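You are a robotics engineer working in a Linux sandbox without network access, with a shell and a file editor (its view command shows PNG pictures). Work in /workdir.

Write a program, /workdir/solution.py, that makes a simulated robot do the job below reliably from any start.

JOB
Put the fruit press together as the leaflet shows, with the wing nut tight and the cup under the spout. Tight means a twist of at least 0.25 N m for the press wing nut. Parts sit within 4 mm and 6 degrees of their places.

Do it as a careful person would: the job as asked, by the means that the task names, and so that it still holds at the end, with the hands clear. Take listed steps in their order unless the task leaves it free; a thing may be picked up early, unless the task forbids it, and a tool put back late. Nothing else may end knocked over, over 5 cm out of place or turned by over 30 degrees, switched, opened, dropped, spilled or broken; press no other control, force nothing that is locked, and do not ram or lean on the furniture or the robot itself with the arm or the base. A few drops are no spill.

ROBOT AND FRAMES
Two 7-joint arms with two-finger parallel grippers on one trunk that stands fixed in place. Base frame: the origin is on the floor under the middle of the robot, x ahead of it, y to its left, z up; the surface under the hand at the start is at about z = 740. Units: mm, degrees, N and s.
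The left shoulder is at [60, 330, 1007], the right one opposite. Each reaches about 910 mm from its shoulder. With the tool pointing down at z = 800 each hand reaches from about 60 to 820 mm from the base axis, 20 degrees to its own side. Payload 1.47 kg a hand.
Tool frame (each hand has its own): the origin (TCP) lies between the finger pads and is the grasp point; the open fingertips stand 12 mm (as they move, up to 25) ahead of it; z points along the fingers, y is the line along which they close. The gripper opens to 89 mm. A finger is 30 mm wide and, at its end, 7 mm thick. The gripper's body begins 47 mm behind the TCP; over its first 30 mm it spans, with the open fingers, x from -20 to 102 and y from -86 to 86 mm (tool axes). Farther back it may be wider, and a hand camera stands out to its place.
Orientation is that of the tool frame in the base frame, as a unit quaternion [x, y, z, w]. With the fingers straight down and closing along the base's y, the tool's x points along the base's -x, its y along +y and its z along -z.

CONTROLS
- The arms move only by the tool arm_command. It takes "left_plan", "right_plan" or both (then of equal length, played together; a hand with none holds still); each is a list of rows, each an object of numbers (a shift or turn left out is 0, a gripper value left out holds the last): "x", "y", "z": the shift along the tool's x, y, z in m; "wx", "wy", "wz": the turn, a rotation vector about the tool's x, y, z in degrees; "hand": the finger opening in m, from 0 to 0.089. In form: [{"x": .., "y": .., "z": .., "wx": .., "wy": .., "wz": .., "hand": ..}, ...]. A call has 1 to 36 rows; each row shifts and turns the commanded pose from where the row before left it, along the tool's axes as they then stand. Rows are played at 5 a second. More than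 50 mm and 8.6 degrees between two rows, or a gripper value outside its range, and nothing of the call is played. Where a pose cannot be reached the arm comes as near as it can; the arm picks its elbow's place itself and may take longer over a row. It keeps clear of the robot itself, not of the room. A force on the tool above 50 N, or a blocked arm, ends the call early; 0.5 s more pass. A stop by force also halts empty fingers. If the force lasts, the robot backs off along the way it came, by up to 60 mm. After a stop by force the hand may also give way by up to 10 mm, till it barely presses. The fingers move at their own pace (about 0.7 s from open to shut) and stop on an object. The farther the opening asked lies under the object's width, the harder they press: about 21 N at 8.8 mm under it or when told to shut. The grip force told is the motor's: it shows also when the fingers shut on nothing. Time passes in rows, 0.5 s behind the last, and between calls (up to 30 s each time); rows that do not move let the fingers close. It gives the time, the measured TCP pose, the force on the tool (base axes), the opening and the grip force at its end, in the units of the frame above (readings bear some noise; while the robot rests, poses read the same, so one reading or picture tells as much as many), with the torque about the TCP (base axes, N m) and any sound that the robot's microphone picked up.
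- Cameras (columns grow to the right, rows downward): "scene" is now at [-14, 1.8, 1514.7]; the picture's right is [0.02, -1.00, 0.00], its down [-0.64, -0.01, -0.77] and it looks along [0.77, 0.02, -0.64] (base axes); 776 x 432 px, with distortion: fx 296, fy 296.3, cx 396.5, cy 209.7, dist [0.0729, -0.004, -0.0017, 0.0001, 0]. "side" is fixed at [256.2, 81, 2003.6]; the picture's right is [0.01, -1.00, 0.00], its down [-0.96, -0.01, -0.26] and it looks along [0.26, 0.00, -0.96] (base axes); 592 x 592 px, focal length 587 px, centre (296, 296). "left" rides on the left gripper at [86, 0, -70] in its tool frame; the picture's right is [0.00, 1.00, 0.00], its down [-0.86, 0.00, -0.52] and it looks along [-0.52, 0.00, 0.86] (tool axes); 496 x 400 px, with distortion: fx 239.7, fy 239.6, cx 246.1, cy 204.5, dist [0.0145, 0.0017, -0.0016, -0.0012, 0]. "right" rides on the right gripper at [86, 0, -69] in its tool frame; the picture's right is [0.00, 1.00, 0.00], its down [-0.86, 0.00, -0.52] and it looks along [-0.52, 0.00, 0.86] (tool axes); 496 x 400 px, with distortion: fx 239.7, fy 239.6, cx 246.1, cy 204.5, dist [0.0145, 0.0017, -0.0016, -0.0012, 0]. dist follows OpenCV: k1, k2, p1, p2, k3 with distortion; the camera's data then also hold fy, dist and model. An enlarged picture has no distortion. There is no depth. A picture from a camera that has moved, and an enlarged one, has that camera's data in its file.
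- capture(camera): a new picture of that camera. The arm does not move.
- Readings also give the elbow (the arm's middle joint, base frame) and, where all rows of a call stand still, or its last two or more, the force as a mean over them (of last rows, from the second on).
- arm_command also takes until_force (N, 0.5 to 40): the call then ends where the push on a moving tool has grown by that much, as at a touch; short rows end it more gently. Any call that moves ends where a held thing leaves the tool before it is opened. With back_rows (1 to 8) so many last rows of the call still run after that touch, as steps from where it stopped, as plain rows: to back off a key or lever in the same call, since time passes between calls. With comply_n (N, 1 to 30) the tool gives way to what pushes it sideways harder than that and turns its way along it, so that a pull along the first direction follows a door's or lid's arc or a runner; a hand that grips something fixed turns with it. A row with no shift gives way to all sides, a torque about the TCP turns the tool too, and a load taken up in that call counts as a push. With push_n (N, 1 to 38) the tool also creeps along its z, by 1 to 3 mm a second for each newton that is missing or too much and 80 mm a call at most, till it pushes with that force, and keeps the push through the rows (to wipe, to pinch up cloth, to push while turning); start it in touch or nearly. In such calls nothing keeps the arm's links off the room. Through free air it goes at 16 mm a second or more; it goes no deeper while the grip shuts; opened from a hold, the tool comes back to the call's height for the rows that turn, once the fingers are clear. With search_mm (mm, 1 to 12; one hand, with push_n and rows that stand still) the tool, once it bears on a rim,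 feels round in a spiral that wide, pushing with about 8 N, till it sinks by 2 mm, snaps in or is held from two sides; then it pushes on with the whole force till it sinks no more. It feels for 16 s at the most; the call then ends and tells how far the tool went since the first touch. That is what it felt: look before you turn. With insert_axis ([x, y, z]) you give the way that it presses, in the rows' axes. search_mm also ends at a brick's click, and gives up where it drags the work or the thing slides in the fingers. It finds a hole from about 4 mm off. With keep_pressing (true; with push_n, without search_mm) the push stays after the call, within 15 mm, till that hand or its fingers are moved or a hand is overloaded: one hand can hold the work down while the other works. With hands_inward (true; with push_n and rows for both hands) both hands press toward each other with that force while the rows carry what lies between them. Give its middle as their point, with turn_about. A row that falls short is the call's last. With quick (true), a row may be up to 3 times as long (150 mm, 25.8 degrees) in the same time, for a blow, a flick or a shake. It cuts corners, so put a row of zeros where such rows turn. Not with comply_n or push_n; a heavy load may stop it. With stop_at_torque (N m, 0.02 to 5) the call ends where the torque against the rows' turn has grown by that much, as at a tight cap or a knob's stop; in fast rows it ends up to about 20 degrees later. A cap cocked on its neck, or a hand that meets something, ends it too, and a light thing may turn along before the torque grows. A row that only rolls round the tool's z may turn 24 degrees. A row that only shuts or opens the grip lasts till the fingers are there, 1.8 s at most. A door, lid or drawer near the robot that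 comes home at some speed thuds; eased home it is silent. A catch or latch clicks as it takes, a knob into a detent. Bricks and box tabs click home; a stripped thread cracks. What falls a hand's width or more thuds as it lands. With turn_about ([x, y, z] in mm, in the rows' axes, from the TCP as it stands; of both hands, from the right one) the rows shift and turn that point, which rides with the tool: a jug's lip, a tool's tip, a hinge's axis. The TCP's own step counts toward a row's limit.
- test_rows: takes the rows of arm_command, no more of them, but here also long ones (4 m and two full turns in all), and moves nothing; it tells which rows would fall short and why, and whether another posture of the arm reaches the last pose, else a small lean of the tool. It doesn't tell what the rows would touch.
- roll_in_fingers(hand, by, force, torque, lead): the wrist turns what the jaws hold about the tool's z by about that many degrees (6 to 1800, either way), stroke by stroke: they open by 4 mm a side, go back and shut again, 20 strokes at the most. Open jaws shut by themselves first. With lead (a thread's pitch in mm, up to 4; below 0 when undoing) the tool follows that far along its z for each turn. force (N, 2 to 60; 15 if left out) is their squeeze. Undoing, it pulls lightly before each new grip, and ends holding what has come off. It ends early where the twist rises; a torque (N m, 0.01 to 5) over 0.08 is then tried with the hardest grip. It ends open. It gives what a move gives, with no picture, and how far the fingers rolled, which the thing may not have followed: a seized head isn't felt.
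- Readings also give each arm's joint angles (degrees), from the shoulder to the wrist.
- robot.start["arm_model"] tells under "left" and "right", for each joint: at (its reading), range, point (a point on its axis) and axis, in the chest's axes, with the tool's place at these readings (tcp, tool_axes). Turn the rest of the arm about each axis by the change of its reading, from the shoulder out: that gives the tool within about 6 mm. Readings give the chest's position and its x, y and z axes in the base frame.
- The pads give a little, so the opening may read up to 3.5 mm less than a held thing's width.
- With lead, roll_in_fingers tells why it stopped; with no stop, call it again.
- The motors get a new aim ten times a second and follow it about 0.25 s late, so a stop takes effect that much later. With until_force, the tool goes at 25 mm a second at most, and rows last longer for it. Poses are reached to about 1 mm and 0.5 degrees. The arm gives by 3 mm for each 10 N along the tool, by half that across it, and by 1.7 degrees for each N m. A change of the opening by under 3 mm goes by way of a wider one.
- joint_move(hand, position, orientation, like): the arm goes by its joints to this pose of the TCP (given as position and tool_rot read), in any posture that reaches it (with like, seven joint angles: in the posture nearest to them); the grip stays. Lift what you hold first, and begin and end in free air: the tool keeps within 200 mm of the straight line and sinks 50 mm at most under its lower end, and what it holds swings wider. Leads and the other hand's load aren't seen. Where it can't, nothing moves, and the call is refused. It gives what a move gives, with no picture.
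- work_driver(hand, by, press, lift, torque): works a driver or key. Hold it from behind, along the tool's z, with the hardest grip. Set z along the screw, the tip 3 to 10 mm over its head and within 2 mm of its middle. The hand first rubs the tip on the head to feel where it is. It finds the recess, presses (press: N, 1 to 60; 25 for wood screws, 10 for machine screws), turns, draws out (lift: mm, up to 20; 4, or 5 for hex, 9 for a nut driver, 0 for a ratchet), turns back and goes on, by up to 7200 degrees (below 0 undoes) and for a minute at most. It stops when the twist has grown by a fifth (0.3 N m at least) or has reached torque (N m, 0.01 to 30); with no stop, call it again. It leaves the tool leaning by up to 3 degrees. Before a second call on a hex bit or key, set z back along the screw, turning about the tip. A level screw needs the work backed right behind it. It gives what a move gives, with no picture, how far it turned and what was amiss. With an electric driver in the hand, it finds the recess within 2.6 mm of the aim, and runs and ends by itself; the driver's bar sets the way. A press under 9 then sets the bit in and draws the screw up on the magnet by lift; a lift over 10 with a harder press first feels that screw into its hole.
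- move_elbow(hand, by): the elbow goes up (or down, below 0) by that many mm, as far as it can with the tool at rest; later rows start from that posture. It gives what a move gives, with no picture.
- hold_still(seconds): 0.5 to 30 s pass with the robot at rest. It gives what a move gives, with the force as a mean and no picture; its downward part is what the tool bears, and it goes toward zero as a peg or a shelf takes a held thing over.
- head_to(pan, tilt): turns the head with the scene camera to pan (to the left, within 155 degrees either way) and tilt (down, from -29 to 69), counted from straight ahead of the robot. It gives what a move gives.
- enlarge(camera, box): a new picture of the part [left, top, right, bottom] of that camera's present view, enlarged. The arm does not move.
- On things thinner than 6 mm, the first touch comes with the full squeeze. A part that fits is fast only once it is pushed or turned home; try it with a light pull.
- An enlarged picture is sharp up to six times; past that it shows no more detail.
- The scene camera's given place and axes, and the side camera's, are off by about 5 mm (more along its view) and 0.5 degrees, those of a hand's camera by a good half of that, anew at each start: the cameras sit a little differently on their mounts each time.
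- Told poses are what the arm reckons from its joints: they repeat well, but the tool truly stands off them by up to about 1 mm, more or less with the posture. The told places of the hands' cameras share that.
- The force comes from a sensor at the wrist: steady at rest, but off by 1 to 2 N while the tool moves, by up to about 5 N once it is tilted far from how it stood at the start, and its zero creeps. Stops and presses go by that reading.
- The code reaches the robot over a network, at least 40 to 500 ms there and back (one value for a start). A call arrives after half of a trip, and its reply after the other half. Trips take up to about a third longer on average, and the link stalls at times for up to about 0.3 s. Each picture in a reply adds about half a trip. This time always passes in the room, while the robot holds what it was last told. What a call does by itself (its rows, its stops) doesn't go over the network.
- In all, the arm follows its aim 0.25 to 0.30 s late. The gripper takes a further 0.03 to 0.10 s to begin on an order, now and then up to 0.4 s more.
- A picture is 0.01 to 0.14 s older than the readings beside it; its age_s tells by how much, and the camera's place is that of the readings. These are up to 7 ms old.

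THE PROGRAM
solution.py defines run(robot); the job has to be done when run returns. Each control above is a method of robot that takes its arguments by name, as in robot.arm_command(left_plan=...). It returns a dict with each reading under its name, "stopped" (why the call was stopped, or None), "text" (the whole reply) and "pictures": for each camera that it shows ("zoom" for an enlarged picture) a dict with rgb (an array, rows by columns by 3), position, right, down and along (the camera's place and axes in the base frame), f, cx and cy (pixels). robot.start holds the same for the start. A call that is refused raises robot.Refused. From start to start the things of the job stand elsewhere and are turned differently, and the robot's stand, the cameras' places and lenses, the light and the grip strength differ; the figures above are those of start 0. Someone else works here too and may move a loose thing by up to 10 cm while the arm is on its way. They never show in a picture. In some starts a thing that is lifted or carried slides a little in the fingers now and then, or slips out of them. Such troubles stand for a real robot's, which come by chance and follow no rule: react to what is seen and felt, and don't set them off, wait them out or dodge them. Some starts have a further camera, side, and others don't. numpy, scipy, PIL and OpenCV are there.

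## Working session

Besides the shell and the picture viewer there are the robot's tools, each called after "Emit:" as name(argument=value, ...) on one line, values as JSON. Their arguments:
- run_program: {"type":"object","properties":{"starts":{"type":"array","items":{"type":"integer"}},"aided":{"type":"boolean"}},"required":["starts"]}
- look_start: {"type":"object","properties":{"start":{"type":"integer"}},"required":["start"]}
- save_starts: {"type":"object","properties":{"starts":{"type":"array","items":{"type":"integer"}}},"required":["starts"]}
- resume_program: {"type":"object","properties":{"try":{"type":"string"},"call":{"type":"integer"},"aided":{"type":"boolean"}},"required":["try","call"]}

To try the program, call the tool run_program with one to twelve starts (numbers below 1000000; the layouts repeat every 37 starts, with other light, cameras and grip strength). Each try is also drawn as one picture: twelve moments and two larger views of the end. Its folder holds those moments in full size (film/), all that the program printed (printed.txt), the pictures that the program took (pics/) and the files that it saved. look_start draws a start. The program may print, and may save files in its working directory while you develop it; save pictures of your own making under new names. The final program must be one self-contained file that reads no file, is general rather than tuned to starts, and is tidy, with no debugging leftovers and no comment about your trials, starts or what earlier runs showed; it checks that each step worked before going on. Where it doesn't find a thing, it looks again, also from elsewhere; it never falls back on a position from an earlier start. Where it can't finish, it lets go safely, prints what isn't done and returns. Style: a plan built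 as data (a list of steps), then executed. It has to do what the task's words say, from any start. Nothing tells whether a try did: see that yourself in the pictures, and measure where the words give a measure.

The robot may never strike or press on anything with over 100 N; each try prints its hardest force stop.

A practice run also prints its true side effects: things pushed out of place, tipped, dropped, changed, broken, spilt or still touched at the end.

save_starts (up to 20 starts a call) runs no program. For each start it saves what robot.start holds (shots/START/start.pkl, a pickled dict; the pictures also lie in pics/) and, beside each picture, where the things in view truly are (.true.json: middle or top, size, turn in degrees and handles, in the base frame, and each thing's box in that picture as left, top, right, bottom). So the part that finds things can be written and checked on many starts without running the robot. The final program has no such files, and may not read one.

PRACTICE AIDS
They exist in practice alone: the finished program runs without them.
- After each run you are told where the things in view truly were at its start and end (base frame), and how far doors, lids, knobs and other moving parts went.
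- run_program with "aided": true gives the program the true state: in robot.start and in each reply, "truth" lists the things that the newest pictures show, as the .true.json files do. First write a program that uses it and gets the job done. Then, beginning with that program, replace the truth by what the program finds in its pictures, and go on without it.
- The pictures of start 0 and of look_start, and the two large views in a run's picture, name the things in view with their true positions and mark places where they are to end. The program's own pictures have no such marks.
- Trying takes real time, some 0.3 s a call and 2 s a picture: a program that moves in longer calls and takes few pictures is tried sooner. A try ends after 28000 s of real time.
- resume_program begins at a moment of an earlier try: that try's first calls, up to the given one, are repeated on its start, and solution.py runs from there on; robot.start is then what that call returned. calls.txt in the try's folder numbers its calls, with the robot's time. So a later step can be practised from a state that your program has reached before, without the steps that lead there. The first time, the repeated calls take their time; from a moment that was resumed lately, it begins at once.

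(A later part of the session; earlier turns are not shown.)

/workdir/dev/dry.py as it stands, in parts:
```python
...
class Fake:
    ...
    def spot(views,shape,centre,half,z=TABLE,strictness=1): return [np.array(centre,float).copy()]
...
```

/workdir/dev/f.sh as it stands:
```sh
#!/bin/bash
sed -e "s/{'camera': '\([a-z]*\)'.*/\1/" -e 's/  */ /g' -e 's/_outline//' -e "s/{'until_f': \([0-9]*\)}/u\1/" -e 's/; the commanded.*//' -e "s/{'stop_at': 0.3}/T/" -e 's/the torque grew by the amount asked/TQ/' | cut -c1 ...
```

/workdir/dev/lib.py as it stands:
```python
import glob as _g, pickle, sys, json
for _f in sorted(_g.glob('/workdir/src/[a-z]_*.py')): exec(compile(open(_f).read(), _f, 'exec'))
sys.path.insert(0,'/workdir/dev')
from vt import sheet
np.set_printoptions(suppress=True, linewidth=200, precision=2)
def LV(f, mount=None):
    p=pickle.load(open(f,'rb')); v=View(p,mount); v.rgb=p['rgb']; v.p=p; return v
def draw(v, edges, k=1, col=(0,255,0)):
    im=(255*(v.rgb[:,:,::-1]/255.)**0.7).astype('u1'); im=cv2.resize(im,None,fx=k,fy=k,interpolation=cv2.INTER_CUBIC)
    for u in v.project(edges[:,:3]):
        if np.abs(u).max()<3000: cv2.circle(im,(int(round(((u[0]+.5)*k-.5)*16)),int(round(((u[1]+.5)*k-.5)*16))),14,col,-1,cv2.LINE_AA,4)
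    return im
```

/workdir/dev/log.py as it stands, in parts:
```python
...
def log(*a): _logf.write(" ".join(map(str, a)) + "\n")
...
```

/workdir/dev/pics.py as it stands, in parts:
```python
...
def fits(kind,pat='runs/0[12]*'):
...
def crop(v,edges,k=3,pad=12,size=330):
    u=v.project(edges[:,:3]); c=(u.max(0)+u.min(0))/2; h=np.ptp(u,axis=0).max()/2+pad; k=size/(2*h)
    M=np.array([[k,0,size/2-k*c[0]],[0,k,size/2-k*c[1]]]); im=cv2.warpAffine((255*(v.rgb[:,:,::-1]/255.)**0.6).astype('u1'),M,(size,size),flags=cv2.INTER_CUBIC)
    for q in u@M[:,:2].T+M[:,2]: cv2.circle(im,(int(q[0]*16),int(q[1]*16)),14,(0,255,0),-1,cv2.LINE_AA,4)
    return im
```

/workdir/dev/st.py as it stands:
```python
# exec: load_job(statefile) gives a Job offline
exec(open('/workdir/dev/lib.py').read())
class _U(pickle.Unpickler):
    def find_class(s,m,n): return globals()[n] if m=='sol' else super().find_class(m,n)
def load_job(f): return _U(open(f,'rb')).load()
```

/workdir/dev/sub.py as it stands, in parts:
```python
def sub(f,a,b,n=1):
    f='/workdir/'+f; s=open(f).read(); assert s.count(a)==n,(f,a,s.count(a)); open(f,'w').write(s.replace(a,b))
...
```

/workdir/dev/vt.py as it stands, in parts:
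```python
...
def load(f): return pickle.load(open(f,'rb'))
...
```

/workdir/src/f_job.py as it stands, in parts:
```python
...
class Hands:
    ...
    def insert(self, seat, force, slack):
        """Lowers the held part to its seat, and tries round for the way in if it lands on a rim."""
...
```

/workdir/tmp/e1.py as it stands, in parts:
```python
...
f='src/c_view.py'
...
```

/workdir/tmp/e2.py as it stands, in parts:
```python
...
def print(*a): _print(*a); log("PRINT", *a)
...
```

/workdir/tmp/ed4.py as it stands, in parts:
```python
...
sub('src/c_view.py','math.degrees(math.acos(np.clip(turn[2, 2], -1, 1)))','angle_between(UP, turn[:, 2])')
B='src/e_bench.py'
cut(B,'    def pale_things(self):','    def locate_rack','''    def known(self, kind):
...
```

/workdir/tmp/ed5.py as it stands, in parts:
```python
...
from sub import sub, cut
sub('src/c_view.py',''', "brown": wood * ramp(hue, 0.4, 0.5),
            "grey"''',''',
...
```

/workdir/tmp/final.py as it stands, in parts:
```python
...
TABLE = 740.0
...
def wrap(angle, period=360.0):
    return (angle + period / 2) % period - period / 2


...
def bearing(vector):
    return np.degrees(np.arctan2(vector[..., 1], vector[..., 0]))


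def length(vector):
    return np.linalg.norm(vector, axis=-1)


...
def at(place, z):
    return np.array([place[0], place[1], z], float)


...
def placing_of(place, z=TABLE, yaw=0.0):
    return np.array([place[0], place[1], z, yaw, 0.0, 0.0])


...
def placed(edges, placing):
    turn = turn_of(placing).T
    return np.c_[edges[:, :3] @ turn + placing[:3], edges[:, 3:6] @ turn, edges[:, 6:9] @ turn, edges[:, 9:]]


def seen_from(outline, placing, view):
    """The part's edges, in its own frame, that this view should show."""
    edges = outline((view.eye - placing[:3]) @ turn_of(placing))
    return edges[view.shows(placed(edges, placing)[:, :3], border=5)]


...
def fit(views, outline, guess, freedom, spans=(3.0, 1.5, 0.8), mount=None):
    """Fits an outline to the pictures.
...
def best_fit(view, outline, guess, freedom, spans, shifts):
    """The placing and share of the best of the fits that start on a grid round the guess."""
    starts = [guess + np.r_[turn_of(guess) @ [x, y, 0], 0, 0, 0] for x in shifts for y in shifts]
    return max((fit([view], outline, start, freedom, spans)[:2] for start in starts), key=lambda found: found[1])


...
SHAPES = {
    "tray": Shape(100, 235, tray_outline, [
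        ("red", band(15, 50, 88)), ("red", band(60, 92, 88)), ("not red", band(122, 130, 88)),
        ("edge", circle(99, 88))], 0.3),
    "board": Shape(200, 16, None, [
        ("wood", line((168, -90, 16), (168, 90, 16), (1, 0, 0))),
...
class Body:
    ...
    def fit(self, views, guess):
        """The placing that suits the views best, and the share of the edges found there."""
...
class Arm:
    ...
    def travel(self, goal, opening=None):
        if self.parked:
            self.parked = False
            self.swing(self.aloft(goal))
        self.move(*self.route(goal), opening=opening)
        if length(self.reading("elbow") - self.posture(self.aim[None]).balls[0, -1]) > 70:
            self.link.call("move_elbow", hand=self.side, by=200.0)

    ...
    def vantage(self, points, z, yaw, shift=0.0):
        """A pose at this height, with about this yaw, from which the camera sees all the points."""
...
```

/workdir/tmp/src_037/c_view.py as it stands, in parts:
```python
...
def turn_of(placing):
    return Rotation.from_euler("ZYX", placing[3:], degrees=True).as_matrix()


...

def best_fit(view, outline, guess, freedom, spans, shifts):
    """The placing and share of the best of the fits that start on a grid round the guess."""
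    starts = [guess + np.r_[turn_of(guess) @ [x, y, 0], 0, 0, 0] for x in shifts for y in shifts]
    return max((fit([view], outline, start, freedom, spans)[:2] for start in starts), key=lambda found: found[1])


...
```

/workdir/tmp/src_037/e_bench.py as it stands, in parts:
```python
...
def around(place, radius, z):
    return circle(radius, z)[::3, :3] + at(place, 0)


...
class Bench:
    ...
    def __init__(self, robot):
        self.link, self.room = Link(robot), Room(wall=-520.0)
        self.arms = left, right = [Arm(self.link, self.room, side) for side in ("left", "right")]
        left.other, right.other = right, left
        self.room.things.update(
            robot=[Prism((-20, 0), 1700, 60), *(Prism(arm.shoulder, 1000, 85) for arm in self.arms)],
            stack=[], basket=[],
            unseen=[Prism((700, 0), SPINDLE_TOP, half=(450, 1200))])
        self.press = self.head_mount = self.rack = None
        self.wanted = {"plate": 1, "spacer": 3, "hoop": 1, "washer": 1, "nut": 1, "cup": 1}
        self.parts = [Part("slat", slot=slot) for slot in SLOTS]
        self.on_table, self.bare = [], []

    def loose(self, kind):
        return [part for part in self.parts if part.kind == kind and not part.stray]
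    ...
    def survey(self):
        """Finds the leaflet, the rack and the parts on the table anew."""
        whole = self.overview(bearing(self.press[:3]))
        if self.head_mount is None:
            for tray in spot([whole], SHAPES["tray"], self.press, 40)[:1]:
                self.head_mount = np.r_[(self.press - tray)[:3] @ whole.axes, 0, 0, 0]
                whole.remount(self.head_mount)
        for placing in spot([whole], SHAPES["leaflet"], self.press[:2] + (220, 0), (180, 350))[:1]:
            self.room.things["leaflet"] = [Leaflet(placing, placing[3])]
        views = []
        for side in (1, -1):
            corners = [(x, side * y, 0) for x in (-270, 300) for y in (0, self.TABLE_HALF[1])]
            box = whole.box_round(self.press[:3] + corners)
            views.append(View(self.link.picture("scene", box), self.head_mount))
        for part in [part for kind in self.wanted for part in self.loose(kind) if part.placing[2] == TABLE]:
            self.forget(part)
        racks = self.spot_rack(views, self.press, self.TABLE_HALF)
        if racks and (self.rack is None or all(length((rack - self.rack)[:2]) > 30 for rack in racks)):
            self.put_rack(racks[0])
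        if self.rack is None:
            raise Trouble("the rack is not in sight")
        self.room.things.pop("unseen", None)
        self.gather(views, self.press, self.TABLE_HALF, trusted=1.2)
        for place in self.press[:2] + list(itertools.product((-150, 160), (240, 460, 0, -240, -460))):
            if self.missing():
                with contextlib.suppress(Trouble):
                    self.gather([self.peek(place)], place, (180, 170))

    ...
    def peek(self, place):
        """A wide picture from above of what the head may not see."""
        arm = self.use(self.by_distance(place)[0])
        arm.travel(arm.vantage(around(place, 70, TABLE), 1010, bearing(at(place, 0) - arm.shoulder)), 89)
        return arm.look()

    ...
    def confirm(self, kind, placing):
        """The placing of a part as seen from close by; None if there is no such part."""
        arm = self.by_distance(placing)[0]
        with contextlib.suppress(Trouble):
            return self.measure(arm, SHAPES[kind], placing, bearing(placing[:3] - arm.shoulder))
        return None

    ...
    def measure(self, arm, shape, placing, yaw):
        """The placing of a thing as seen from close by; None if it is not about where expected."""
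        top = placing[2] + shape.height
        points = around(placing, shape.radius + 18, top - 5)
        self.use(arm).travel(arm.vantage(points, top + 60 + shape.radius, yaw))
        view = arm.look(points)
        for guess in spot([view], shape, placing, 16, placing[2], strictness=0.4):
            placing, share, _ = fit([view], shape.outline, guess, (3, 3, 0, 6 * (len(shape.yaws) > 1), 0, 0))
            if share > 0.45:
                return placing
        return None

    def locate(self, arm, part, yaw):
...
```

View /workdir/tmp/s.png

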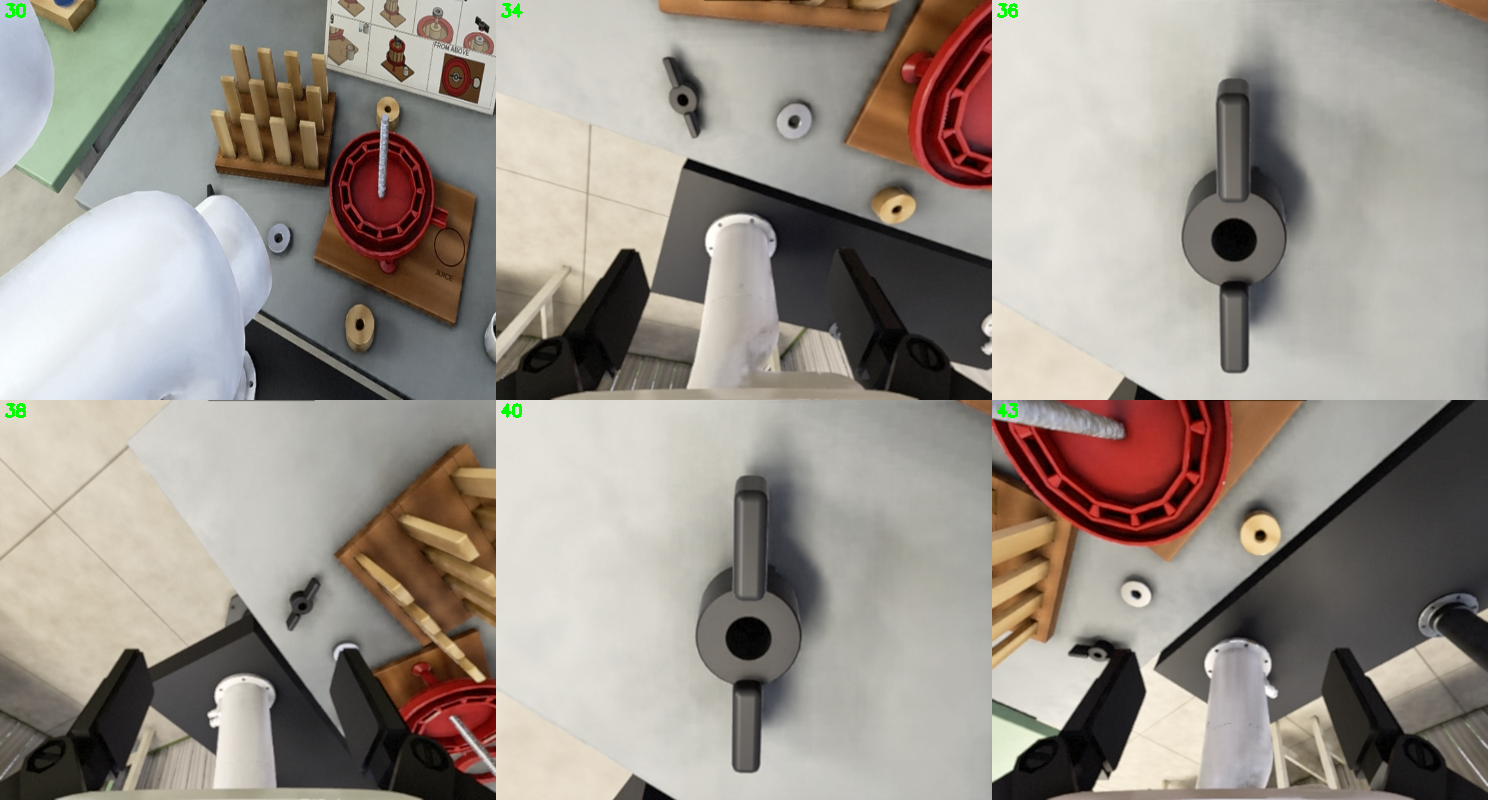

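```bash
cd /workdir; grep -h "fit nut" runs/0[23]*/log.txt | awk '{print $NF}' | sort -n | tr '\n' ' '; echo; sed -n 17,24p runs/038_start22/log.txt | dev/f.sh; ls runs/038_start22/state*; cat > tmp/n.py <<'P'
exec(open('/workdir/dev/lib.py').read())
from st import load_job
import glob
job=load_job(glob.glob('runs/038_start22/state_*')[0]); m=job.bench.arms[0].mount; print(m)
ims=[]
for n in (36,40):
    v=LV('runs/038_start22/p%03d.pkl'%n,m)
    g=spot([v],SHAPES['nut'],placing_of((263,477)),16,strictness=0.4)[0]
    p,s,_=fit([v],nut_outline,g,(3,3,0,6,0,0)); print(p,s)
    ims.append(draw(v,placed(seen_from(nut_outline,p,v),p),1.6)[:,130:660])
    p,s,_=fit([v],nut_outline,g,(3,3,3,6,0,0)); print(p,s)
cv2.imwrite('tmp/s.png',np.hstack(ims))
P
python3 tmp/n.py
```

```text
0.23 0.27 0.28 0.28 0.28 0.29 0.31 0.31 0.31 0.32 0.32 0.32 0.32 0.32 0.32 0.32 0.33 0.33 0.33 0.33 0.34 0.34 0.34 0.34 0.34 0.34 0.34 0.34 0.34 0.35 0.35 0.35 0.35 0.35 0.37 0.37 0.37 0.38 0.40 0.44 0.46 0.49 0.56 0.57 0.58 0.59 0.60 0.63 0.63 0.64 0.64 0.64 0.65 0.66 0.66 0.66 0.66 0.67 0.68 0.71 0.71 0.72 0.72 0.74 0.76 0.76 0.76 0.78 0.79 0.79 0.80 0.82 0.83 0.83 0.83 0.85 0.85 0.85 0.86 0.86 0.88 0.88 0.89 0.89 0.89 0.90 0.90 0.90 0.92 0.92 0.94 0.94 0.95 0.95 0.96 0.96 0.96 0.96 0.97 0.98 0.99 
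 #16 enlarge left
 fit tray [391.7 157.9 740. 272.9 0. 0. ] moved [-0.9 -0.2 0. 0.9] share 0.86
 fit ring [391.7 157.9 740. 272.9 0. 0. ] moved [-0. 0. 0. 0.] share 0.89
 fit tray [391.7 157.9 740. 272.9 0. 0. ] moved [-0.9 -0.1 0. 0.9] share 0.85
 fit ring [391.7 157.9 740. 272.9 0. 0. ] moved [-0. 0. 0. 0.] share 0.89
 fit tray [391.7 157.9 740. 272.9 0. 0. ] moved [-0.9 -0.2 0. 0.9] share 0.85
 fit ring [391.7 157.9 740. 272.9 0. 0. ] moved [-0. 0. 0. 0.] share 0.89
 #17 t34 l n4 p[394.0, 170.6, 1129.8] e[89.5 0.2 0.1] F[-0.2, -0.2, 0.0] M[0.03, -0.02, 0.0] w88.7 
runs/038_start22/state_988.pkl
[ 1.46  0.35 -1.63  0.26  0.21  0.09]
[263.35 476.69 740.    30.23   0.     0.  ] 0.31
[261.97 475.91 737.38  30.21   0.     0.  ] 0.37
[263.23 476.98 740.    29.88   0.     0.  ] 0.3564356435643564
[263.96 477.34 741.4   29.89   0.     0.  ] 0.31683168316831684
```

View /workdir/tmp/s.png

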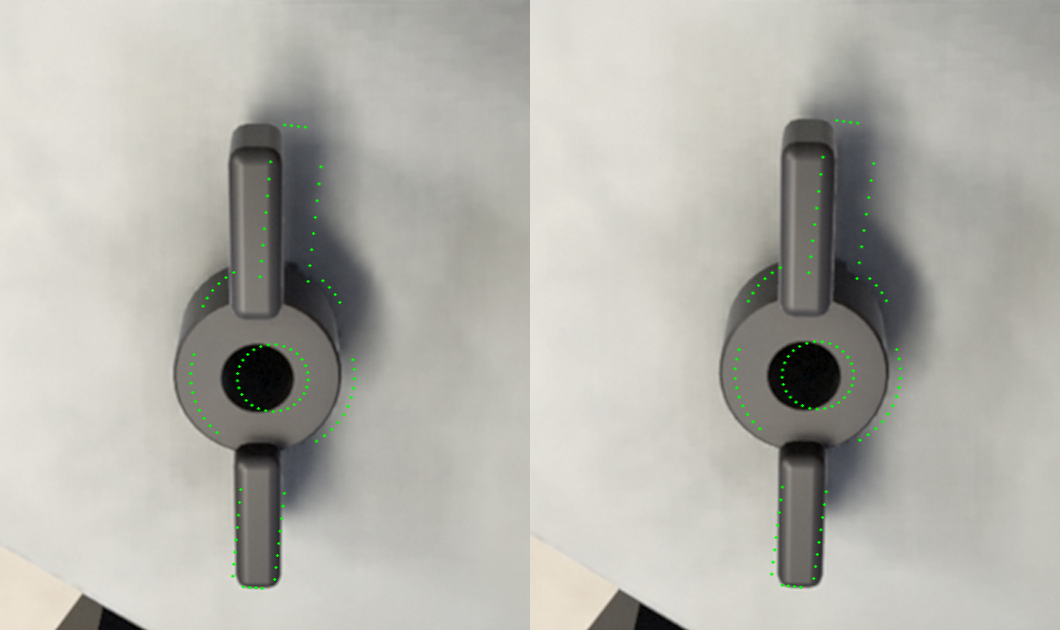

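```bash
cd /workdir; cat dev/pics.py; cat dev/st.py; ls -d runs/0[23]* | wc -l; du -sh runs; df -h . | tail -1
```

```text
# exec after st.py: fits(kind) yields (run, view with mount, logged placing, share, control)
import re,os
def fits(kind,pat='runs/0[12]*'):
    for d in sorted(_g.glob(pat)):
        if not os.path.exists(d+'/log.txt'): continue
        st=sorted(_g.glob(d+'/state_*.pkl'),key=os.path.getmtime)
        if not st: continue
        try: job=load_job(st[0])
        except Exception as e: continue
        mounts={a.side:a.mount for a in job.bench.arms}; last=None
        for l in open(d+'/log.txt'):
            m=re.match(r'\s*#(\d+) (enlarge|capture).*(left|right)',l)
            if m: last=m
            m=re.match(r'\s*fit %s_outline \[(.*?)\].*share (.*)'%kind,l)
            if m and last and os.path.exists(d+'/p%03d.pkl'%int(last.group(1))):
                v=LV(d+'/p%03d.pkl'%int(last.group(1)),mounts[last.group(3)]); v.name=d[5:]+':'+last.group(1); v.mount=mounts[last.group(3)]
                yield v,np.array(m.group(1).split(),float),float(m.group(2)),last.group(2)
def crop(v,edges,k=3,pad=12,size=330):
    u=v.project(edges[:,:3]); c=(u.max(0)+u.min(0))/2; h=np.ptp(u,axis=0).max()/2+pad; k=size/(2*h)
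    M=np.array([[k,0,size/2-k*c[0]],[0,k,size/2-k*c[1]]]); im=cv2.warpAffine((255*(v.rgb[:,:,::-1]/255.)**0.6).astype('u1'),M,(size,size),flags=cv2.INTER_CUBIC)
    for q in u@M[:,:2].T+M[:,2]: cv2.circle(im,(int(q[0]*16),int(q[1]*16)),14,(0,255,0),-1,cv2.LINE_AA,4)
    return im
# exec: load_job(statefile) gives a Job offline
exec(open('/workdir/dev/lib.py').read())
class _U(pickle.Unpickler):
    def find_class(s,m,n): return globals()[n] if m=='sol' else super().find_class(m,n)
def load_job(f): return _U(open(f,'rb')).load()
61
5.4G	runs
/dev/vda        252G  6.9G   75G   9% /
```

```bash
cd /workdir; cat > tmp/n.py <<'P'
exec(open('/workdir/dev/st.py').read()); exec(open('/workdir/dev/pics.py').read())
import time
kind=sys.argv[1]; shape=SHAPES[kind]; seen={}
def multi(v,g,shifts,turns):
    return max((best_fit(v,shape.outline,g+[0,0,0,t,0,0],(3,3,0,6*(len(shape.yaws)>1),0,0),(3,1.5,0.8),shifts) for t in turns),key=lambda f:f[1])
out=[]
for v,p,s,c in fits(kind,'runs/0[23]*'):
    run=v.name.split(':')[0]
    if c!='enlarge' or seen.get(run,0)>=(3 if kind=='spacer' else 2): continue
    seen[run]=seen.get(run,0)+1
    gs=spot([v],shape,p,16,p[2],strictness=0.4)
    if not gs: out.append('%s nospot %.2f'%(v.name,s)); continue
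    g=gs[0]; a=fit([v],shape.outline,g,(3,3,0,6*(len(shape.yaws)>1),0,0))
    b=multi(v,g,(-3.5,0,3.5),(-6,0,6) if kind=='nut' else (0,))
    d=(b[0]-a[0])[[0,1,3]]; d[2]=wrap(d[2],180)
    flag=length(d[:2])>0.5 or abs(d[2])>1.5
    out.append(('%s %.2f->%.2f %s\n'%(v.name,a[1],b[1],d.round(1))) if flag else '%.2f'%b[1])
print(kind,' '.join(out))
P
export OMP_NUM_THREADS=1; (for k in nut plate cup; do python3 tmp/n.py $k; done) > tmp/d1.txt 2>&1 & (for k in washer spacer hoop mark; do python3 tmp/n.py $k; done) > tmp/d2.txt 2>&1; wait; cat tmp/d1.txt tmp/d2.txt
```

```text
nut 0.99 1.00 0.98 021_start9:345 0.69->1.00 [-0.  -0.  10.9]
 1.00 1.00 0.99 0.94 1.00 023_start40:258 0.65->0.95 [  0.  -0. -10.]
 0.96 0.88 0.87 0.90 0.97 025_start77:113 0.58->0.81 [ 0.   0.1 -6.2]
 031_start85:634 0.72->0.96 [0.  0.  5.4]
 0.96 0.90 0.87 0.97 0.96 0.95 0.88 037_start76:37 0.66->0.98 [ 0.   0.  11.4]
 0.83 038_start20:248 0.31->0.38 [-3.7 -2.5  4. ]
 0.96 038_start21:310 0.42->0.98 [0.2 1.6 2.5]
 0.92 038_start22:40 0.35->0.91 [-1.8  2.4  5.6]
 0.98 0.96 0.96 0.76 0.85
plate 0.93 0.91 0.93 0.86 0.86 0.91 0.86 0.90 0.89 0.91 0.88 0.93 0.90 0.90 0.92 0.88 0.91 0.93 0.79 0.94 0.87 0.86 0.91 0.92 0.85 0.97 0.93 0.89 0.88 0.89 0.94 0.93 0.72 0.79 0.86 0.84 0.92 0.93 0.93 0.94 0.91 0.93 0.93 0.94 0.93 0.88 0.93 0.88 0.93 0.94 0.94 0.91 0.91 0.90 0.91 0.92 0.92 0.89 0.96 0.95
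cup 0.94 1.00 1.00 1.00 0.97 1.00 1.00 1.00 0.95 0.98 0.95 1.00 1.00 0.95 1.00 0.90 0.93 0.98 1.00 0.94 0.91 1.00 1.00 0.98 1.00 1.00 0.97 0.96 1.00
washer 0.96 0.96 0.96 0.93 0.99 0.95 0.90 0.96 0.95 0.93 0.89 0.99 0.95 0.98 0.94 0.93 0.99 0.98 0.86 0.98 0.94 0.98 0.94 0.93 0.95 0.94 0.94 0.89 0.96 0.96 0.94 0.95 0.96
spacer 020_start0:52 0.78->0.86 [-0.4 -0.4  0. ]
 0.83 0.78 0.83 020_start9:64 0.75->0.81 [-0.4 -0.5  0. ]
 020_start9:76 0.79->0.81 [-0.2  0.5  0. ]
 0.81 021_start0:59 0.72->0.89 [-0.5  0.1  0. ]
 0.83 021_start12:43 0.73->0.75 [-0.5 -0.4  0. ]
 0.76 0.94 0.87 021_start5:57 0.79->0.81 [-0.5  0.3  0. ]
 0.84 0.83 021_start9:109 0.76->0.81 [-0.6 -0.4  0. ]
 0.76 0.95 0.85 0.77 0.86 0.84 0.87 0.91 0.84 0.89 0.84 0.86 0.89 023_start39:57 0.72->0.86 [-0.5 -0.4  0. ]
 0.83 0.85 0.74 023_start40:61 0.80->0.85 [-0.4 -0.4  0. ]
 0.91 0.76 1.00 0.99 0.92 0.84 023_start45:85 0.75->0.83 [-0.5 -0.3  0. ]
 0.84 023_start48:73 0.72->0.75 [-0.6 -0.2  0. ]
 0.92 0.98 0.95 0.78 0.91 0.87 0.95 0.84 0.82 024_start51:89 0.80->0.89 [-0.4 -0.3  0. ]
 0.76 0.84 0.87 0.83 0.87 0.91 0.86 0.87 0.83 0.86 0.75 0.98 0.73 0.88 0.77 0.72 0.83 0.82 0.88 0.84 0.89 0.84 0.87 0.77 0.83 0.87 0.86 031_start76:69 0.70->0.87 [-0.5  0.2  0. ]
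 0.86 0.80 0.90 031_start79:98 0.75->0.81 [0.3 0.6 0. ]
 0.91 031_start82:62 0.73->0.84 [-0.5 -0.   0. ]
 0.88 031_start82:103 0.77->0.77 [-0.7 -0.   0. ]
 0.77 0.83 0.94 0.85 0.79 0.80 0.87 0.86 0.89 0.86 0.85 0.89 0.91 0.81 0.78 0.87 0.81 0.93 0.87 0.77 1.00 0.87 0.82 0.91 0.81 0.77 0.99 0.79 0.87 0.85 0.93 0.85 0.78 0.84 036_start48:90 0.71->0.79 [-0.5  0.2  0. ]
 0.88 0.86 0.88 0.88 0.72 0.85 0.79 0.94 0.99 036_start9:70 0.72->0.83 [0.1 0.5 0. ]
 0.80 0.87 0.84 038_start20:59 0.75->0.78 [-0.6 -0.5  0. ]
 0.83 1.00 0.78 0.83 038_start23:44 0.78->0.79 [-0.4 -0.4  0. ]
 038_start23:51 0.75->0.79 [-0.5 -0.4  0. ]
 0.77 0.93 038_start24:82 0.78->0.92 [-0.4  0.4  0. ]
 0.74 0.81 0.82 0.81 0.81 0.92 0.76
hoop 0.78 0.76 0.79 0.72 0.86 0.71 0.70 0.78 0.63 0.79 0.80 0.71 0.71 0.87 0.78 0.76 0.83 0.63 0.79 0.70 0.81 0.85 0.76 0.82 0.72 0.75 0.78 0.89 0.82 0.81 0.88 0.83 0.79 0.80 0.87 0.74 0.83
mark 1.00 1.00 1.00 1.00 1.00 1.00 1.00 1.00 0.94 0.63 0.57 1.00 1.00 1.00 1.00 1.00 0.94 1.00 1.00 1.00 1.00 1.00 1.00 1.00 1.00
```

```bash
cd /workdir; grep -n -A12 "#247 " runs/038_start20/log.txt | dev/f.sh 120; cat > tmp/n2.py <<'P'
exec(open('/workdir/dev/st.py').read()); exec(open('/workdir/dev/pics.py').read())
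shape=SHAPES['nut']; ims=[]
for v,p,s,c in fits('nut','runs/038_start2[016]'):
    if c!='enlarge': continue
    gs=spot([v],shape,p,16,p[2],strictness=0.4); print(v.name,s,[g[[0,1,3]].round(1) for g in gs])
    g=gs[0]
    b=max((best_fit(v,shape.outline,g+[0,0,0,t,0,0],(3,3,0,6,0,0),(3,1.5,0.8),(-7,-3.5,0,3.5,7)) for t in (-12,-6,0,6,12)),key=lambda f:f[1]); print(b, (b[0]-g).round(1))
    ims+= [crop(v,placed(seen_from(nut_outline,q,v),q)) for q in (g,b[0])]
ims=ims[:8]; cv2.imwrite('tmp/s.png',np.vstack([np.hstack(ims[0::2]),np.hstack(ims[1::2])]))
P
python3 tmp/n2.py
```

```text
360: #247 t600 l n2 p[572.8, 434.2, 878.8] e[69.8 0. 0.2] F[0.1, -0.4, -0.1] M[0.06, 0.02, 0.0] w65.3 
361- #248 enlarge left
362- fit nut [569.3 436.1 740. 80.7 0. 0. ] moved [-2. 2.9 0. 0.7] share 0.80
363- #249 t601 l n3 p[568.6, 436.2, 805.3] e[81. 0. 0.] F[0.3, -1.3, -0.5] M[0.2, 0.03, 0.01] w56.3 
364- #250 capture left
365- fit nut [569.1 436.3 740. 80.7 0. 0. ] moved [-0.2 0.1 0. 0. ] share 0.83
366- #251 t604 l n8 u4 p[569.7, 436.3, 767.9] e[80.9 0. 0. ] F[-0.1, -0.6, 0.0] M[0.09, 0.0, 0.01] w56.3 
367- #252 t606 l n1 p[569.8, 436.3, 768.0] e[80.4 -0.2 0. ] F[0.2, -0.7, 0.0] M[0.11, 0.03, 0.01] w33.9 
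368- #253 t607 l n3 p[569.7, 436.4, 813.3] e[80.5 -0.2 0. ] F[-0.1, -0.5, -2.5] M[0.08, -0.03, 0.0] w33.9 
369- #254 t611 l n15 p[410.2, 259.8, 1015.9] e[50.1 -0.2 0.1] F[0.0, -0.9, -2.6] M[0.15, -0.01, 0.01] w33.9 
370- #255 t614 l n9 u4 p[410.4, 260.2, 997.0] e[50.1 -0.2 0.2] F[1.3, -1.2, -2.6] M[0.2, 0.15, 0.0] w33.9 row 9: TOUCH 
371- #256 t618 l n18 T p[410.0, 260.1, 996.4] e[-79.9 0.1 0.1] F[0.4, -0.7, -0.6] M[0.08, 0.05, 0.04] w33.9 
372- #257 t619 l n4 u5 p[410.0, 260.1, 996.4] e[-79.9 -0. 0.2] F[0.3, -0.6, -3.0] M[0.06, 0.0, -0.02] w33.9 row 4: TOUCH
038_start20:245 0.34 [array([571.6, 433.6,  80. ])]
(array([569.49, 435.93, 740.  ,  80.76,   0.  ,   0.  ]), np.float64(0.826530612244898)) [-2.1  2.3  0.   0.8  0.   0. ]
038_start20:248 0.8 [array([574.3, 429.1,  70. ])]
(array([569.32, 436.15, 740.  ,  80.67,   0.  ,   0.  ]), np.float64(0.7956989247311828)) [-5.   7.   0.  10.7  0.   0. ]
038_start21:307 0.37 [array([446.7, 380.9, 160. ])]
(array([448.36, 383.51, 740.  , 163.82,   0.  ,   0.  ]), np.float64(0.9603960396039604)) [1.6 2.6 0.  3.8 0.  0. ]
038_start21:310 0.34 [array([448.7, 380.1, 160. ])]
(array([448.47, 383.72, 740.  , 163.79,   0.  ,   0.  ]), np.float64(0.99)) [-0.3  3.6  0.   3.8  0.   0. ]
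038_start21:313 0.99 [array([449.7, 384.6, 160. ])]
(array([448.7 , 383.63, 740.  , 163.84,   0.  ,   0.  ]), np.float64(1.0)) [-1.  -1.   0.   3.8  0.   0. ]
038_start26:274 0.76 [array([238.5, 280.2, 110. ])]
(array([237.49, 277.17, 740.  , 112.76,   0.  ,   0.  ]), np.float64(0.7623762376237624)) [-1.  -3.1  0.   2.8  0.   0. ]
038_start26:312 0.85 [array([279.4, 239.2, 150. ])]
(array([280.46, 242.24, 740.  , 148.96,   0.  ,   0.  ]), np.float64(0.85)) [ 1.  3.  0. -1.  0.  0.]
```

View /workdir/tmp/s.png

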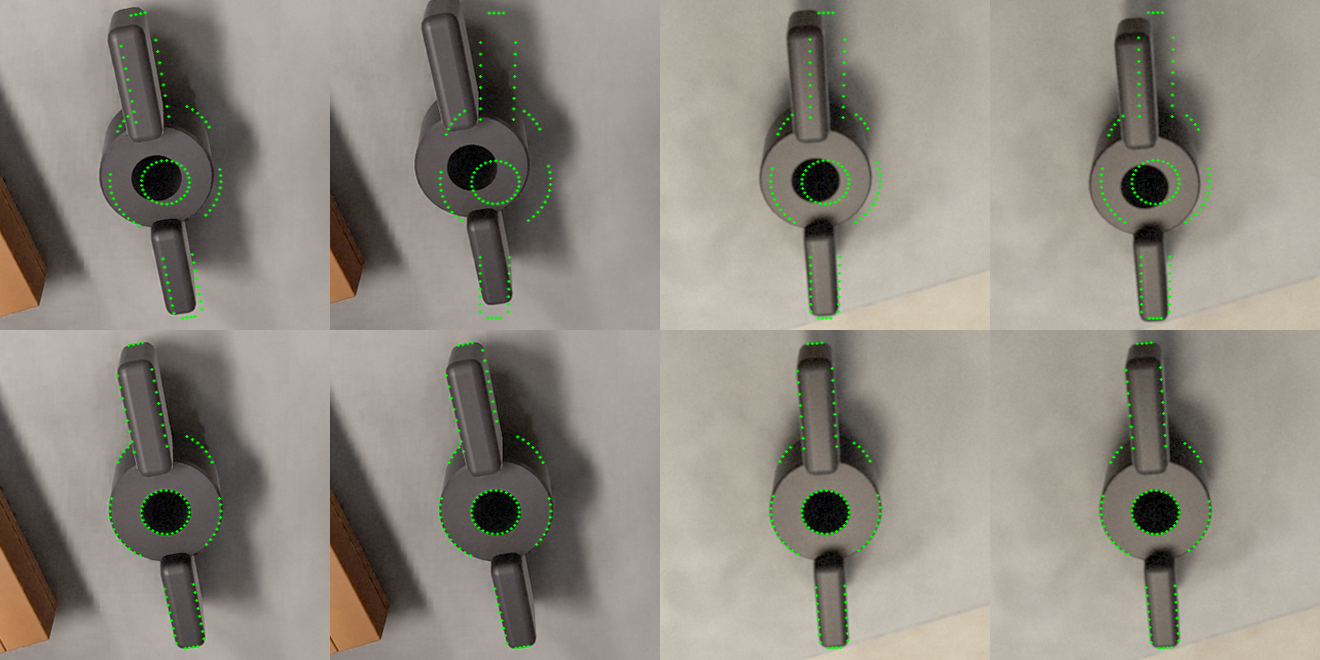

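```bash
cd /workdir; python3 - <<'P'
import sys; sys.path.insert(0,'dev')
from sub import sub
sub('src/c_view.py','''def best_fit(view, outline, guess, freedom, spans, shifts):
    """The placing and share of the best of the fits that start on a grid round the guess."""
    starts = [guess + np.r_[turn_of(guess) @ [x, y, 0], 0, 0, 0] for x in shifts for y in shifts]
''','''def best_fit(view, outline, guess, freedom, spans, shifts, turns=(0,)):
    """The placing and share of the best of the fits that start on a grid round the guess."""
    starts = [guess + np.r_[turn_of(guess) @ [x, y, 0], turn, 0, 0] for x in shifts for y in shifts for turn in turns]
''')
sub('src/e_bench.py','''        for guess in spot([view], shape, placing, 16, placing[2], strictness=0.4):
            placing, share, _ = fit([view], shape.outline, guess, (3, 3, 0, 6 * (len(shape.yaws) > 1), 0, 0))
            if share > 0.45:
                return placing
        return None
''','''        winged, shifts = len(shape.yaws) > 1, np.linspace(-7, 7, 5)
        grids = [(shifts, range(-12, 13, 6))] if winged else [((0,),), (shifts,)]
        for guess, grid in itertools.product(spot([view], shape, placing, 16, placing[2], strictness=0.4), grids):
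            placing, share = best_fit(view, shape.outline, guess, (3, 3, 0, 6 * winged, 0, 0), (3, 1.5, 0.8), *grid)
            if share > 0.5:
                return placing
        return None
''')
sub('src/e_bench.py','''        self.on_table, self.bare = [], []
''','''        self.on_table, self.bare = [], []
        self.sides, self.side = itertools.cycle((0, 80, -80, 150, -150)), 0
''')
sub('src/e_bench.py','''        """Finds the leaflet, the rack and the parts on the table anew."""
''','''        """Finds the leaflet, the rack and the parts on the table anew; each time the hands look from another side."""
        self.side = next(self.sides)
''')
sub('src/e_bench.py','''        arm.travel(arm.vantage(around(place, 70, TABLE), 1010, bearing(at(place, 0) - arm.shoulder)), 89)
''','''        arm.travel(arm.vantage(around(place, 70, TABLE), 1010, bearing(at(place, 0) - arm.shoulder) + self.side), 89)
''')
sub('src/e_bench.py','''            return self.measure(arm, SHAPES[kind], placing, bearing(placing[:3] - arm.shoulder))
''','''            return self.measure(arm, SHAPES[kind], placing, bearing(placing[:3] - arm.shoulder) + self.side)
''')
P
awk 'length>120{print FILENAME":"FNR": "length}' src/*.py
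cat > dev/end.sh <<'E'
#!/bin/bash
# last nut strokes and cup check of each run
for d in "$@"; do echo -n "$d: "; awk '/== tighten/{f=1} /== slide/{f=0} f&&/M\[/{match($0,/M\[[^]]*\]/); s=substr($0,RSTART+2,RLENGTH-3); split(s,a,","); v=a[3]<0?-a[3]:a[3]; if(v>m)m=v} END{printf "twist %.2f ",m}' $d/log.txt; grep "fit cup" $d/log.txt | tail -1 | /workdir/dev/f.sh; done
E
chmod +x dev/end.sh; dev/end.sh runs/038_start2[013456]; grep -B22 -A25 "PRINT put spacer 2" runs/038_start21/log.txt | dev/f.sh 125
```

```text
runs/038_start20: twist 0.68  fit cup [410.4 114.7 756. 0. 0. 0. ] moved [ 0.4 -0.4 0. 0. ] share 0.89
runs/038_start21: twist 0.65  fit cup [613.4 29.1 756. 0. 0. 0. ] moved [ 1.5 -0.2 0. 0. ] share 0.71
runs/038_start23: twist 0.67  fit cup [488.1 -45.1 756. 0. 0. 0. ] moved [-1.7 0.4 0. 0. ] share 0.84
runs/038_start24: twist 0.65  fit cup [ 450.1 -158.9 756. 0. 0. 0. ] moved [ 1.1 -1.5 0. 0. ] share 0.83
runs/038_start25: twist 0.64  fit cup [ 429.5 -123.6 756. 0. 0. 0. ] moved [ 0.9 -0.7 0. 0. ] share 0.70
runs/038_start26: twist 0.73  fit cup [434.2 47.9 756. 0. 0. 0. ] moved [0.1 0.2 0. 0. ] share 0.78
 fit spacer [454.8 -26.4 740. 0. 0. 0. ] moved [ 0.3 -0.1 0. 0. ] share 0.51
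 #49 t110 r n7 u4 p[457.3, -31.3, 771.9] e[-60. 40.2 -0.3] F[0.6, 0.3, 0.2] M[-0.03, 0.06, 0.06] w75.7 
 #50 t112 r n1 p[457.2, -31.6, 772.0] e[-60.4 40.1 -0.2] F[0.8, 0.3, 0.3] M[-0.05, 0.07, 0.07] w50.4 
 #51 t113 r n3 p[456.5, -31.5, 816.7] e[-60.5 40.1 -0.4] F[0.6, 0.1, -0.2] M[-0.01, 0.05, 0.04] w50.4 
 #52 t122 r n36 p[495.8, 59.8, 1071.7] e[-179.8 40.2 0.3] F[0.3, -0.8, -0.6] M[0.1, 0.01, 0.06] w50.4 
 #53 t124 r n6 p[622.7, 173.1, 1021.0] e[179.9 40. -0.1] F[0.3, -0.6, -0.7] M[0.08, 0.02, 0.05] w50.4 
 #54 t130 r n28 u8 p[623.4, 173.9, 887.8] e[179.8 40.2 -0.3] F[0.4, -1.4, 6.5] M[-0.01, 0.11, 0.07] w50.4 
 #55 t132 r n1 p[623.4, 173.9, 887.7] e[179.7 40.2 -0.2] F[0.1, -0.6, 0.1] M[0.08, 0.03, 0.04] w71.5 
 #56 t133 r n4 p[622.7, 172.9, 1001.3] e[179.9 40.1 -0.1] F[0.2, -0.7, -0.1] M[0.09, 0.01, 0.06] w71.5 
real 76
STATE 56
== put spacer 2 on the spindle
 #57 t142 r n36 p[606.8, -78.7, 925.0] e[-25.4 8.5 -0.2] F[0.2, 0.3, 0.2] M[-0.01, 0.03, 0.01] w71.5 
 #58 t145 r n13 p[702.4, -90.4, 854.3] e[-80. -0.1 -0.1] F[0.1, 0.2, 0.4] M[-0.01, 0.0, 0.0] w71.5 
 #59 enlarge right
 fit spacer [762.3 -68.3 740. 0. 0. 0. ] moved [0.9 0.9 0. 0. ] share 0.71
 #60 t148 r n10 p[760.3, -73.0, 806.4] e[-110.2 39.8 -0.2] F[1.1, -0.2, 0.1] M[0.03, 0.12, 0.1] w75.7 
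 #61 capture right
 fit spacer [762.6 -68.3 740. 0. 0. 0. ] moved [ 0.3 -0. 0. 0. ] share 0.52
 #62 t150 r n7 u4 p[759.8, -73.2, 770.9] e[-109.7 40.1 0.3] F[1.3, -0.3, 0.4] M[0.01, 0.16, 0.12] w75.7 
 #63 t152 r n1 p[760.5, -73.0, 772.1] e[-109.6 40.1 0.5] F[0.5, -0.4, 2.8] M[0.02, 0.17, 0.1] w52.0 
 #64 t154 r n3 p[759.9, -73.6, 816.2] e[-109.9 40. 0. ] F[1.2, 0.0, -0.3] M[-0.01, 0.13, 0.11] w52.0 
PRINT put spacer 2 on the spindle: the right hand has no clear way to [ 624. 174. 1021. 180. 40. 0.]
 #65 t158 r n1 p[759.9, -73.4, 816.3] e[-109.9 40. 0. ] F[1.2, -0.4, -0.2] M[0.03, 0.13, 0.11] w52.0 
 #66 t159 r n3 p[754.5, -85.5, 816.4] e[-100.1 40.2 0.1] F[1.2, 0.0, -0.3] M[0.01, 0.13, 0.09] w52.0 
 #67 t162 r n10 u3 p[754.7, -84.9, 772.1] e[-100.1 40.2 0.1] F[1.4, 0.2, 0.8] M[-0.03, 0.11, 0.1] w52.0 row 10: TOUCH 
 #68 t163 r n1 p[754.6, -84.9, 772.0] e[-100.1 40.2 0.1] F[1.2, 0.0, 0.4] M[-0.03, 0.13, 0.1] w71.5 
 #69 t164 r n2 p[754.6, -85.0, 809.9] e[-99.9 40.2 0.2] F[1.2, -0.3, 0.3] M[0.01, 0.13, 0.12] w71.5 
 #70 t168 r n11 p[550.0, -157.6, 1129.5] e[-100. 0. 0.2] F[0.2, 0.2, 0.0] M[-0.01, 0.01, 0.01] w71.5 
 #71 joint_move {'hand': 'right', 'position': [332.0, -457.0, 1200.0]}
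 #72 joint_move {'hand': 'left', 'position': [475.0, 16.0, 1130.0]}
 #73 t177 l n10 p[611.3, -87.0, 857.1] e[-140. -0.1 0.2] F[0.3, 0.5, 0.3] M[-0.08, 0.04, -0.02] w88.9 
 #74 enlarge left
 fit spacer [614.4 -87.3 740. 0. 0. 0. ] moved [ 1.1 -0.1 0. 0. ] share 0.81
 #75 t179 l n7 p[610.4, -90.2, 806.4] e[-140.1 39.8 -0.1] F[-0.1, 0.6, 0.3] M[-0.1, 0.01, -0.07] w75.9 
 #76 capture left
 fit spacer [615.2 -87. 740. 0. 0. 0. ] moved [0.8 0.3 0. 0. ] share 0.49
 #77 t181 l n7 u4 p[610.4, -89.8, 771.8] e[-140.1 40. -0.2] F[0.4, 0.3, 0.5] M[-0.09, 0.09, -0.01] w75.9 
 #78 t183 l n1 p[610.3, -89.9, 772.2] e[-140.1 39.9 -0.1] F[0.4, 0.5, 0.3] M[-0.09, 0.09, -0.02] w51.2 
 #79 t184 l n3 p[610.6, -90.0, 816.7] e[-140.1 39.9 -0.1] F[0.3, 0.1, -0.2] M[-0.04, 0.05, -0.02] w51.2 
 #80 t189 l n15 p[627.2, 168.4, 1022.3] e[-99.7 40.1 0.2] F[0.6, 0.4, -0.1] M[-0.11, 0.07, 0.06] w51.2 
 #81 t194 l n22 u8 p[628.1, 168.0, 917.9] e[-99.7 40.1 0.2] F[0.5, 0.5, 0.5] M[-0.08, 0.01, 0.05] w51.2 row 22: TOUCH 
 #82 t195 l n1 p[628.0, 168.1, 917.9] e[-99.7 40.1 0.2] F[0.4, 0.6, 0.1] M[-0.11, 0.05, 0.05] w72.3 
 #83 t196 l n4 p[627.4, 168.2, 1007.5] e[-99.7 40. 0.1] F[0.4, 0.4, 0.3] M[-0.12, 0.05, 0.03] w72.3 
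real 109
STATE 83
== put spacer 3 on the spindle
 #84 t199 l n7 p[559.1, 186.6, 1130.3] e[-99.9 -0.1 0.1] F[0.0, 0.2, 0.1] M[-0.02, 0.0, -0.03] w72.3 
```

```bash
cd /workdir; ls runs/038_start20/film runs/038_start20/pics | head -30; cat > dev/ends.py <<'P'
# python3 dev/ends.py runs... -> tmp/s.png : the program's last picture of each run (dev builds)
import sys,glob,pickle,cv2,numpy as np
ims=[]
for d in sys.argv[1:]:
    im=pickle.load(open(sorted(glob.glob(d+'/p[0-9]*.pkl'),key=lambda f:int(f.split('/p')[-1][:-4]))[-1],'rb'))['rgb'][...,::-1]
    im=(255*(im/255.)**0.75).astype('u1'); h,w=im.shape[:2]; im=cv2.resize(im[:,(w-h)//2:(w+h)//2],(430,430)); cv2.putText(im,d.split('start')[1],(4,18),0,0.6,(0,255,0),2); ims.append(im)
while len(ims)%3: ims.append(0*ims[0])
cv2.imwrite('/workdir/tmp/s.png',np.vstack([np.hstack(ims[k:k+3]) for k in range(0,len(ims),3)]))
P
python3 dev/ends.py runs/038_start2[013456]
```

```text
runs/038_start20/film:
00_0s.png
01_26s.png
02_66s.png
03_90s.png
04_133s.png
05_172s.png
06_267s.png
07_341s.png
08_480s.png
09_598s.png
10_784s.png
11_800s.png

runs/038_start20/pics:
000_left.json
000_left.png
000_right.json
000_right.png
000_scene.json
000_scene.png
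000_side.json
000_side.png
007_scene.json
007_scene.png
008_zoom.json
008_zoom.png
012_zoom.json
012_zoom.png
014_zoom.json
```

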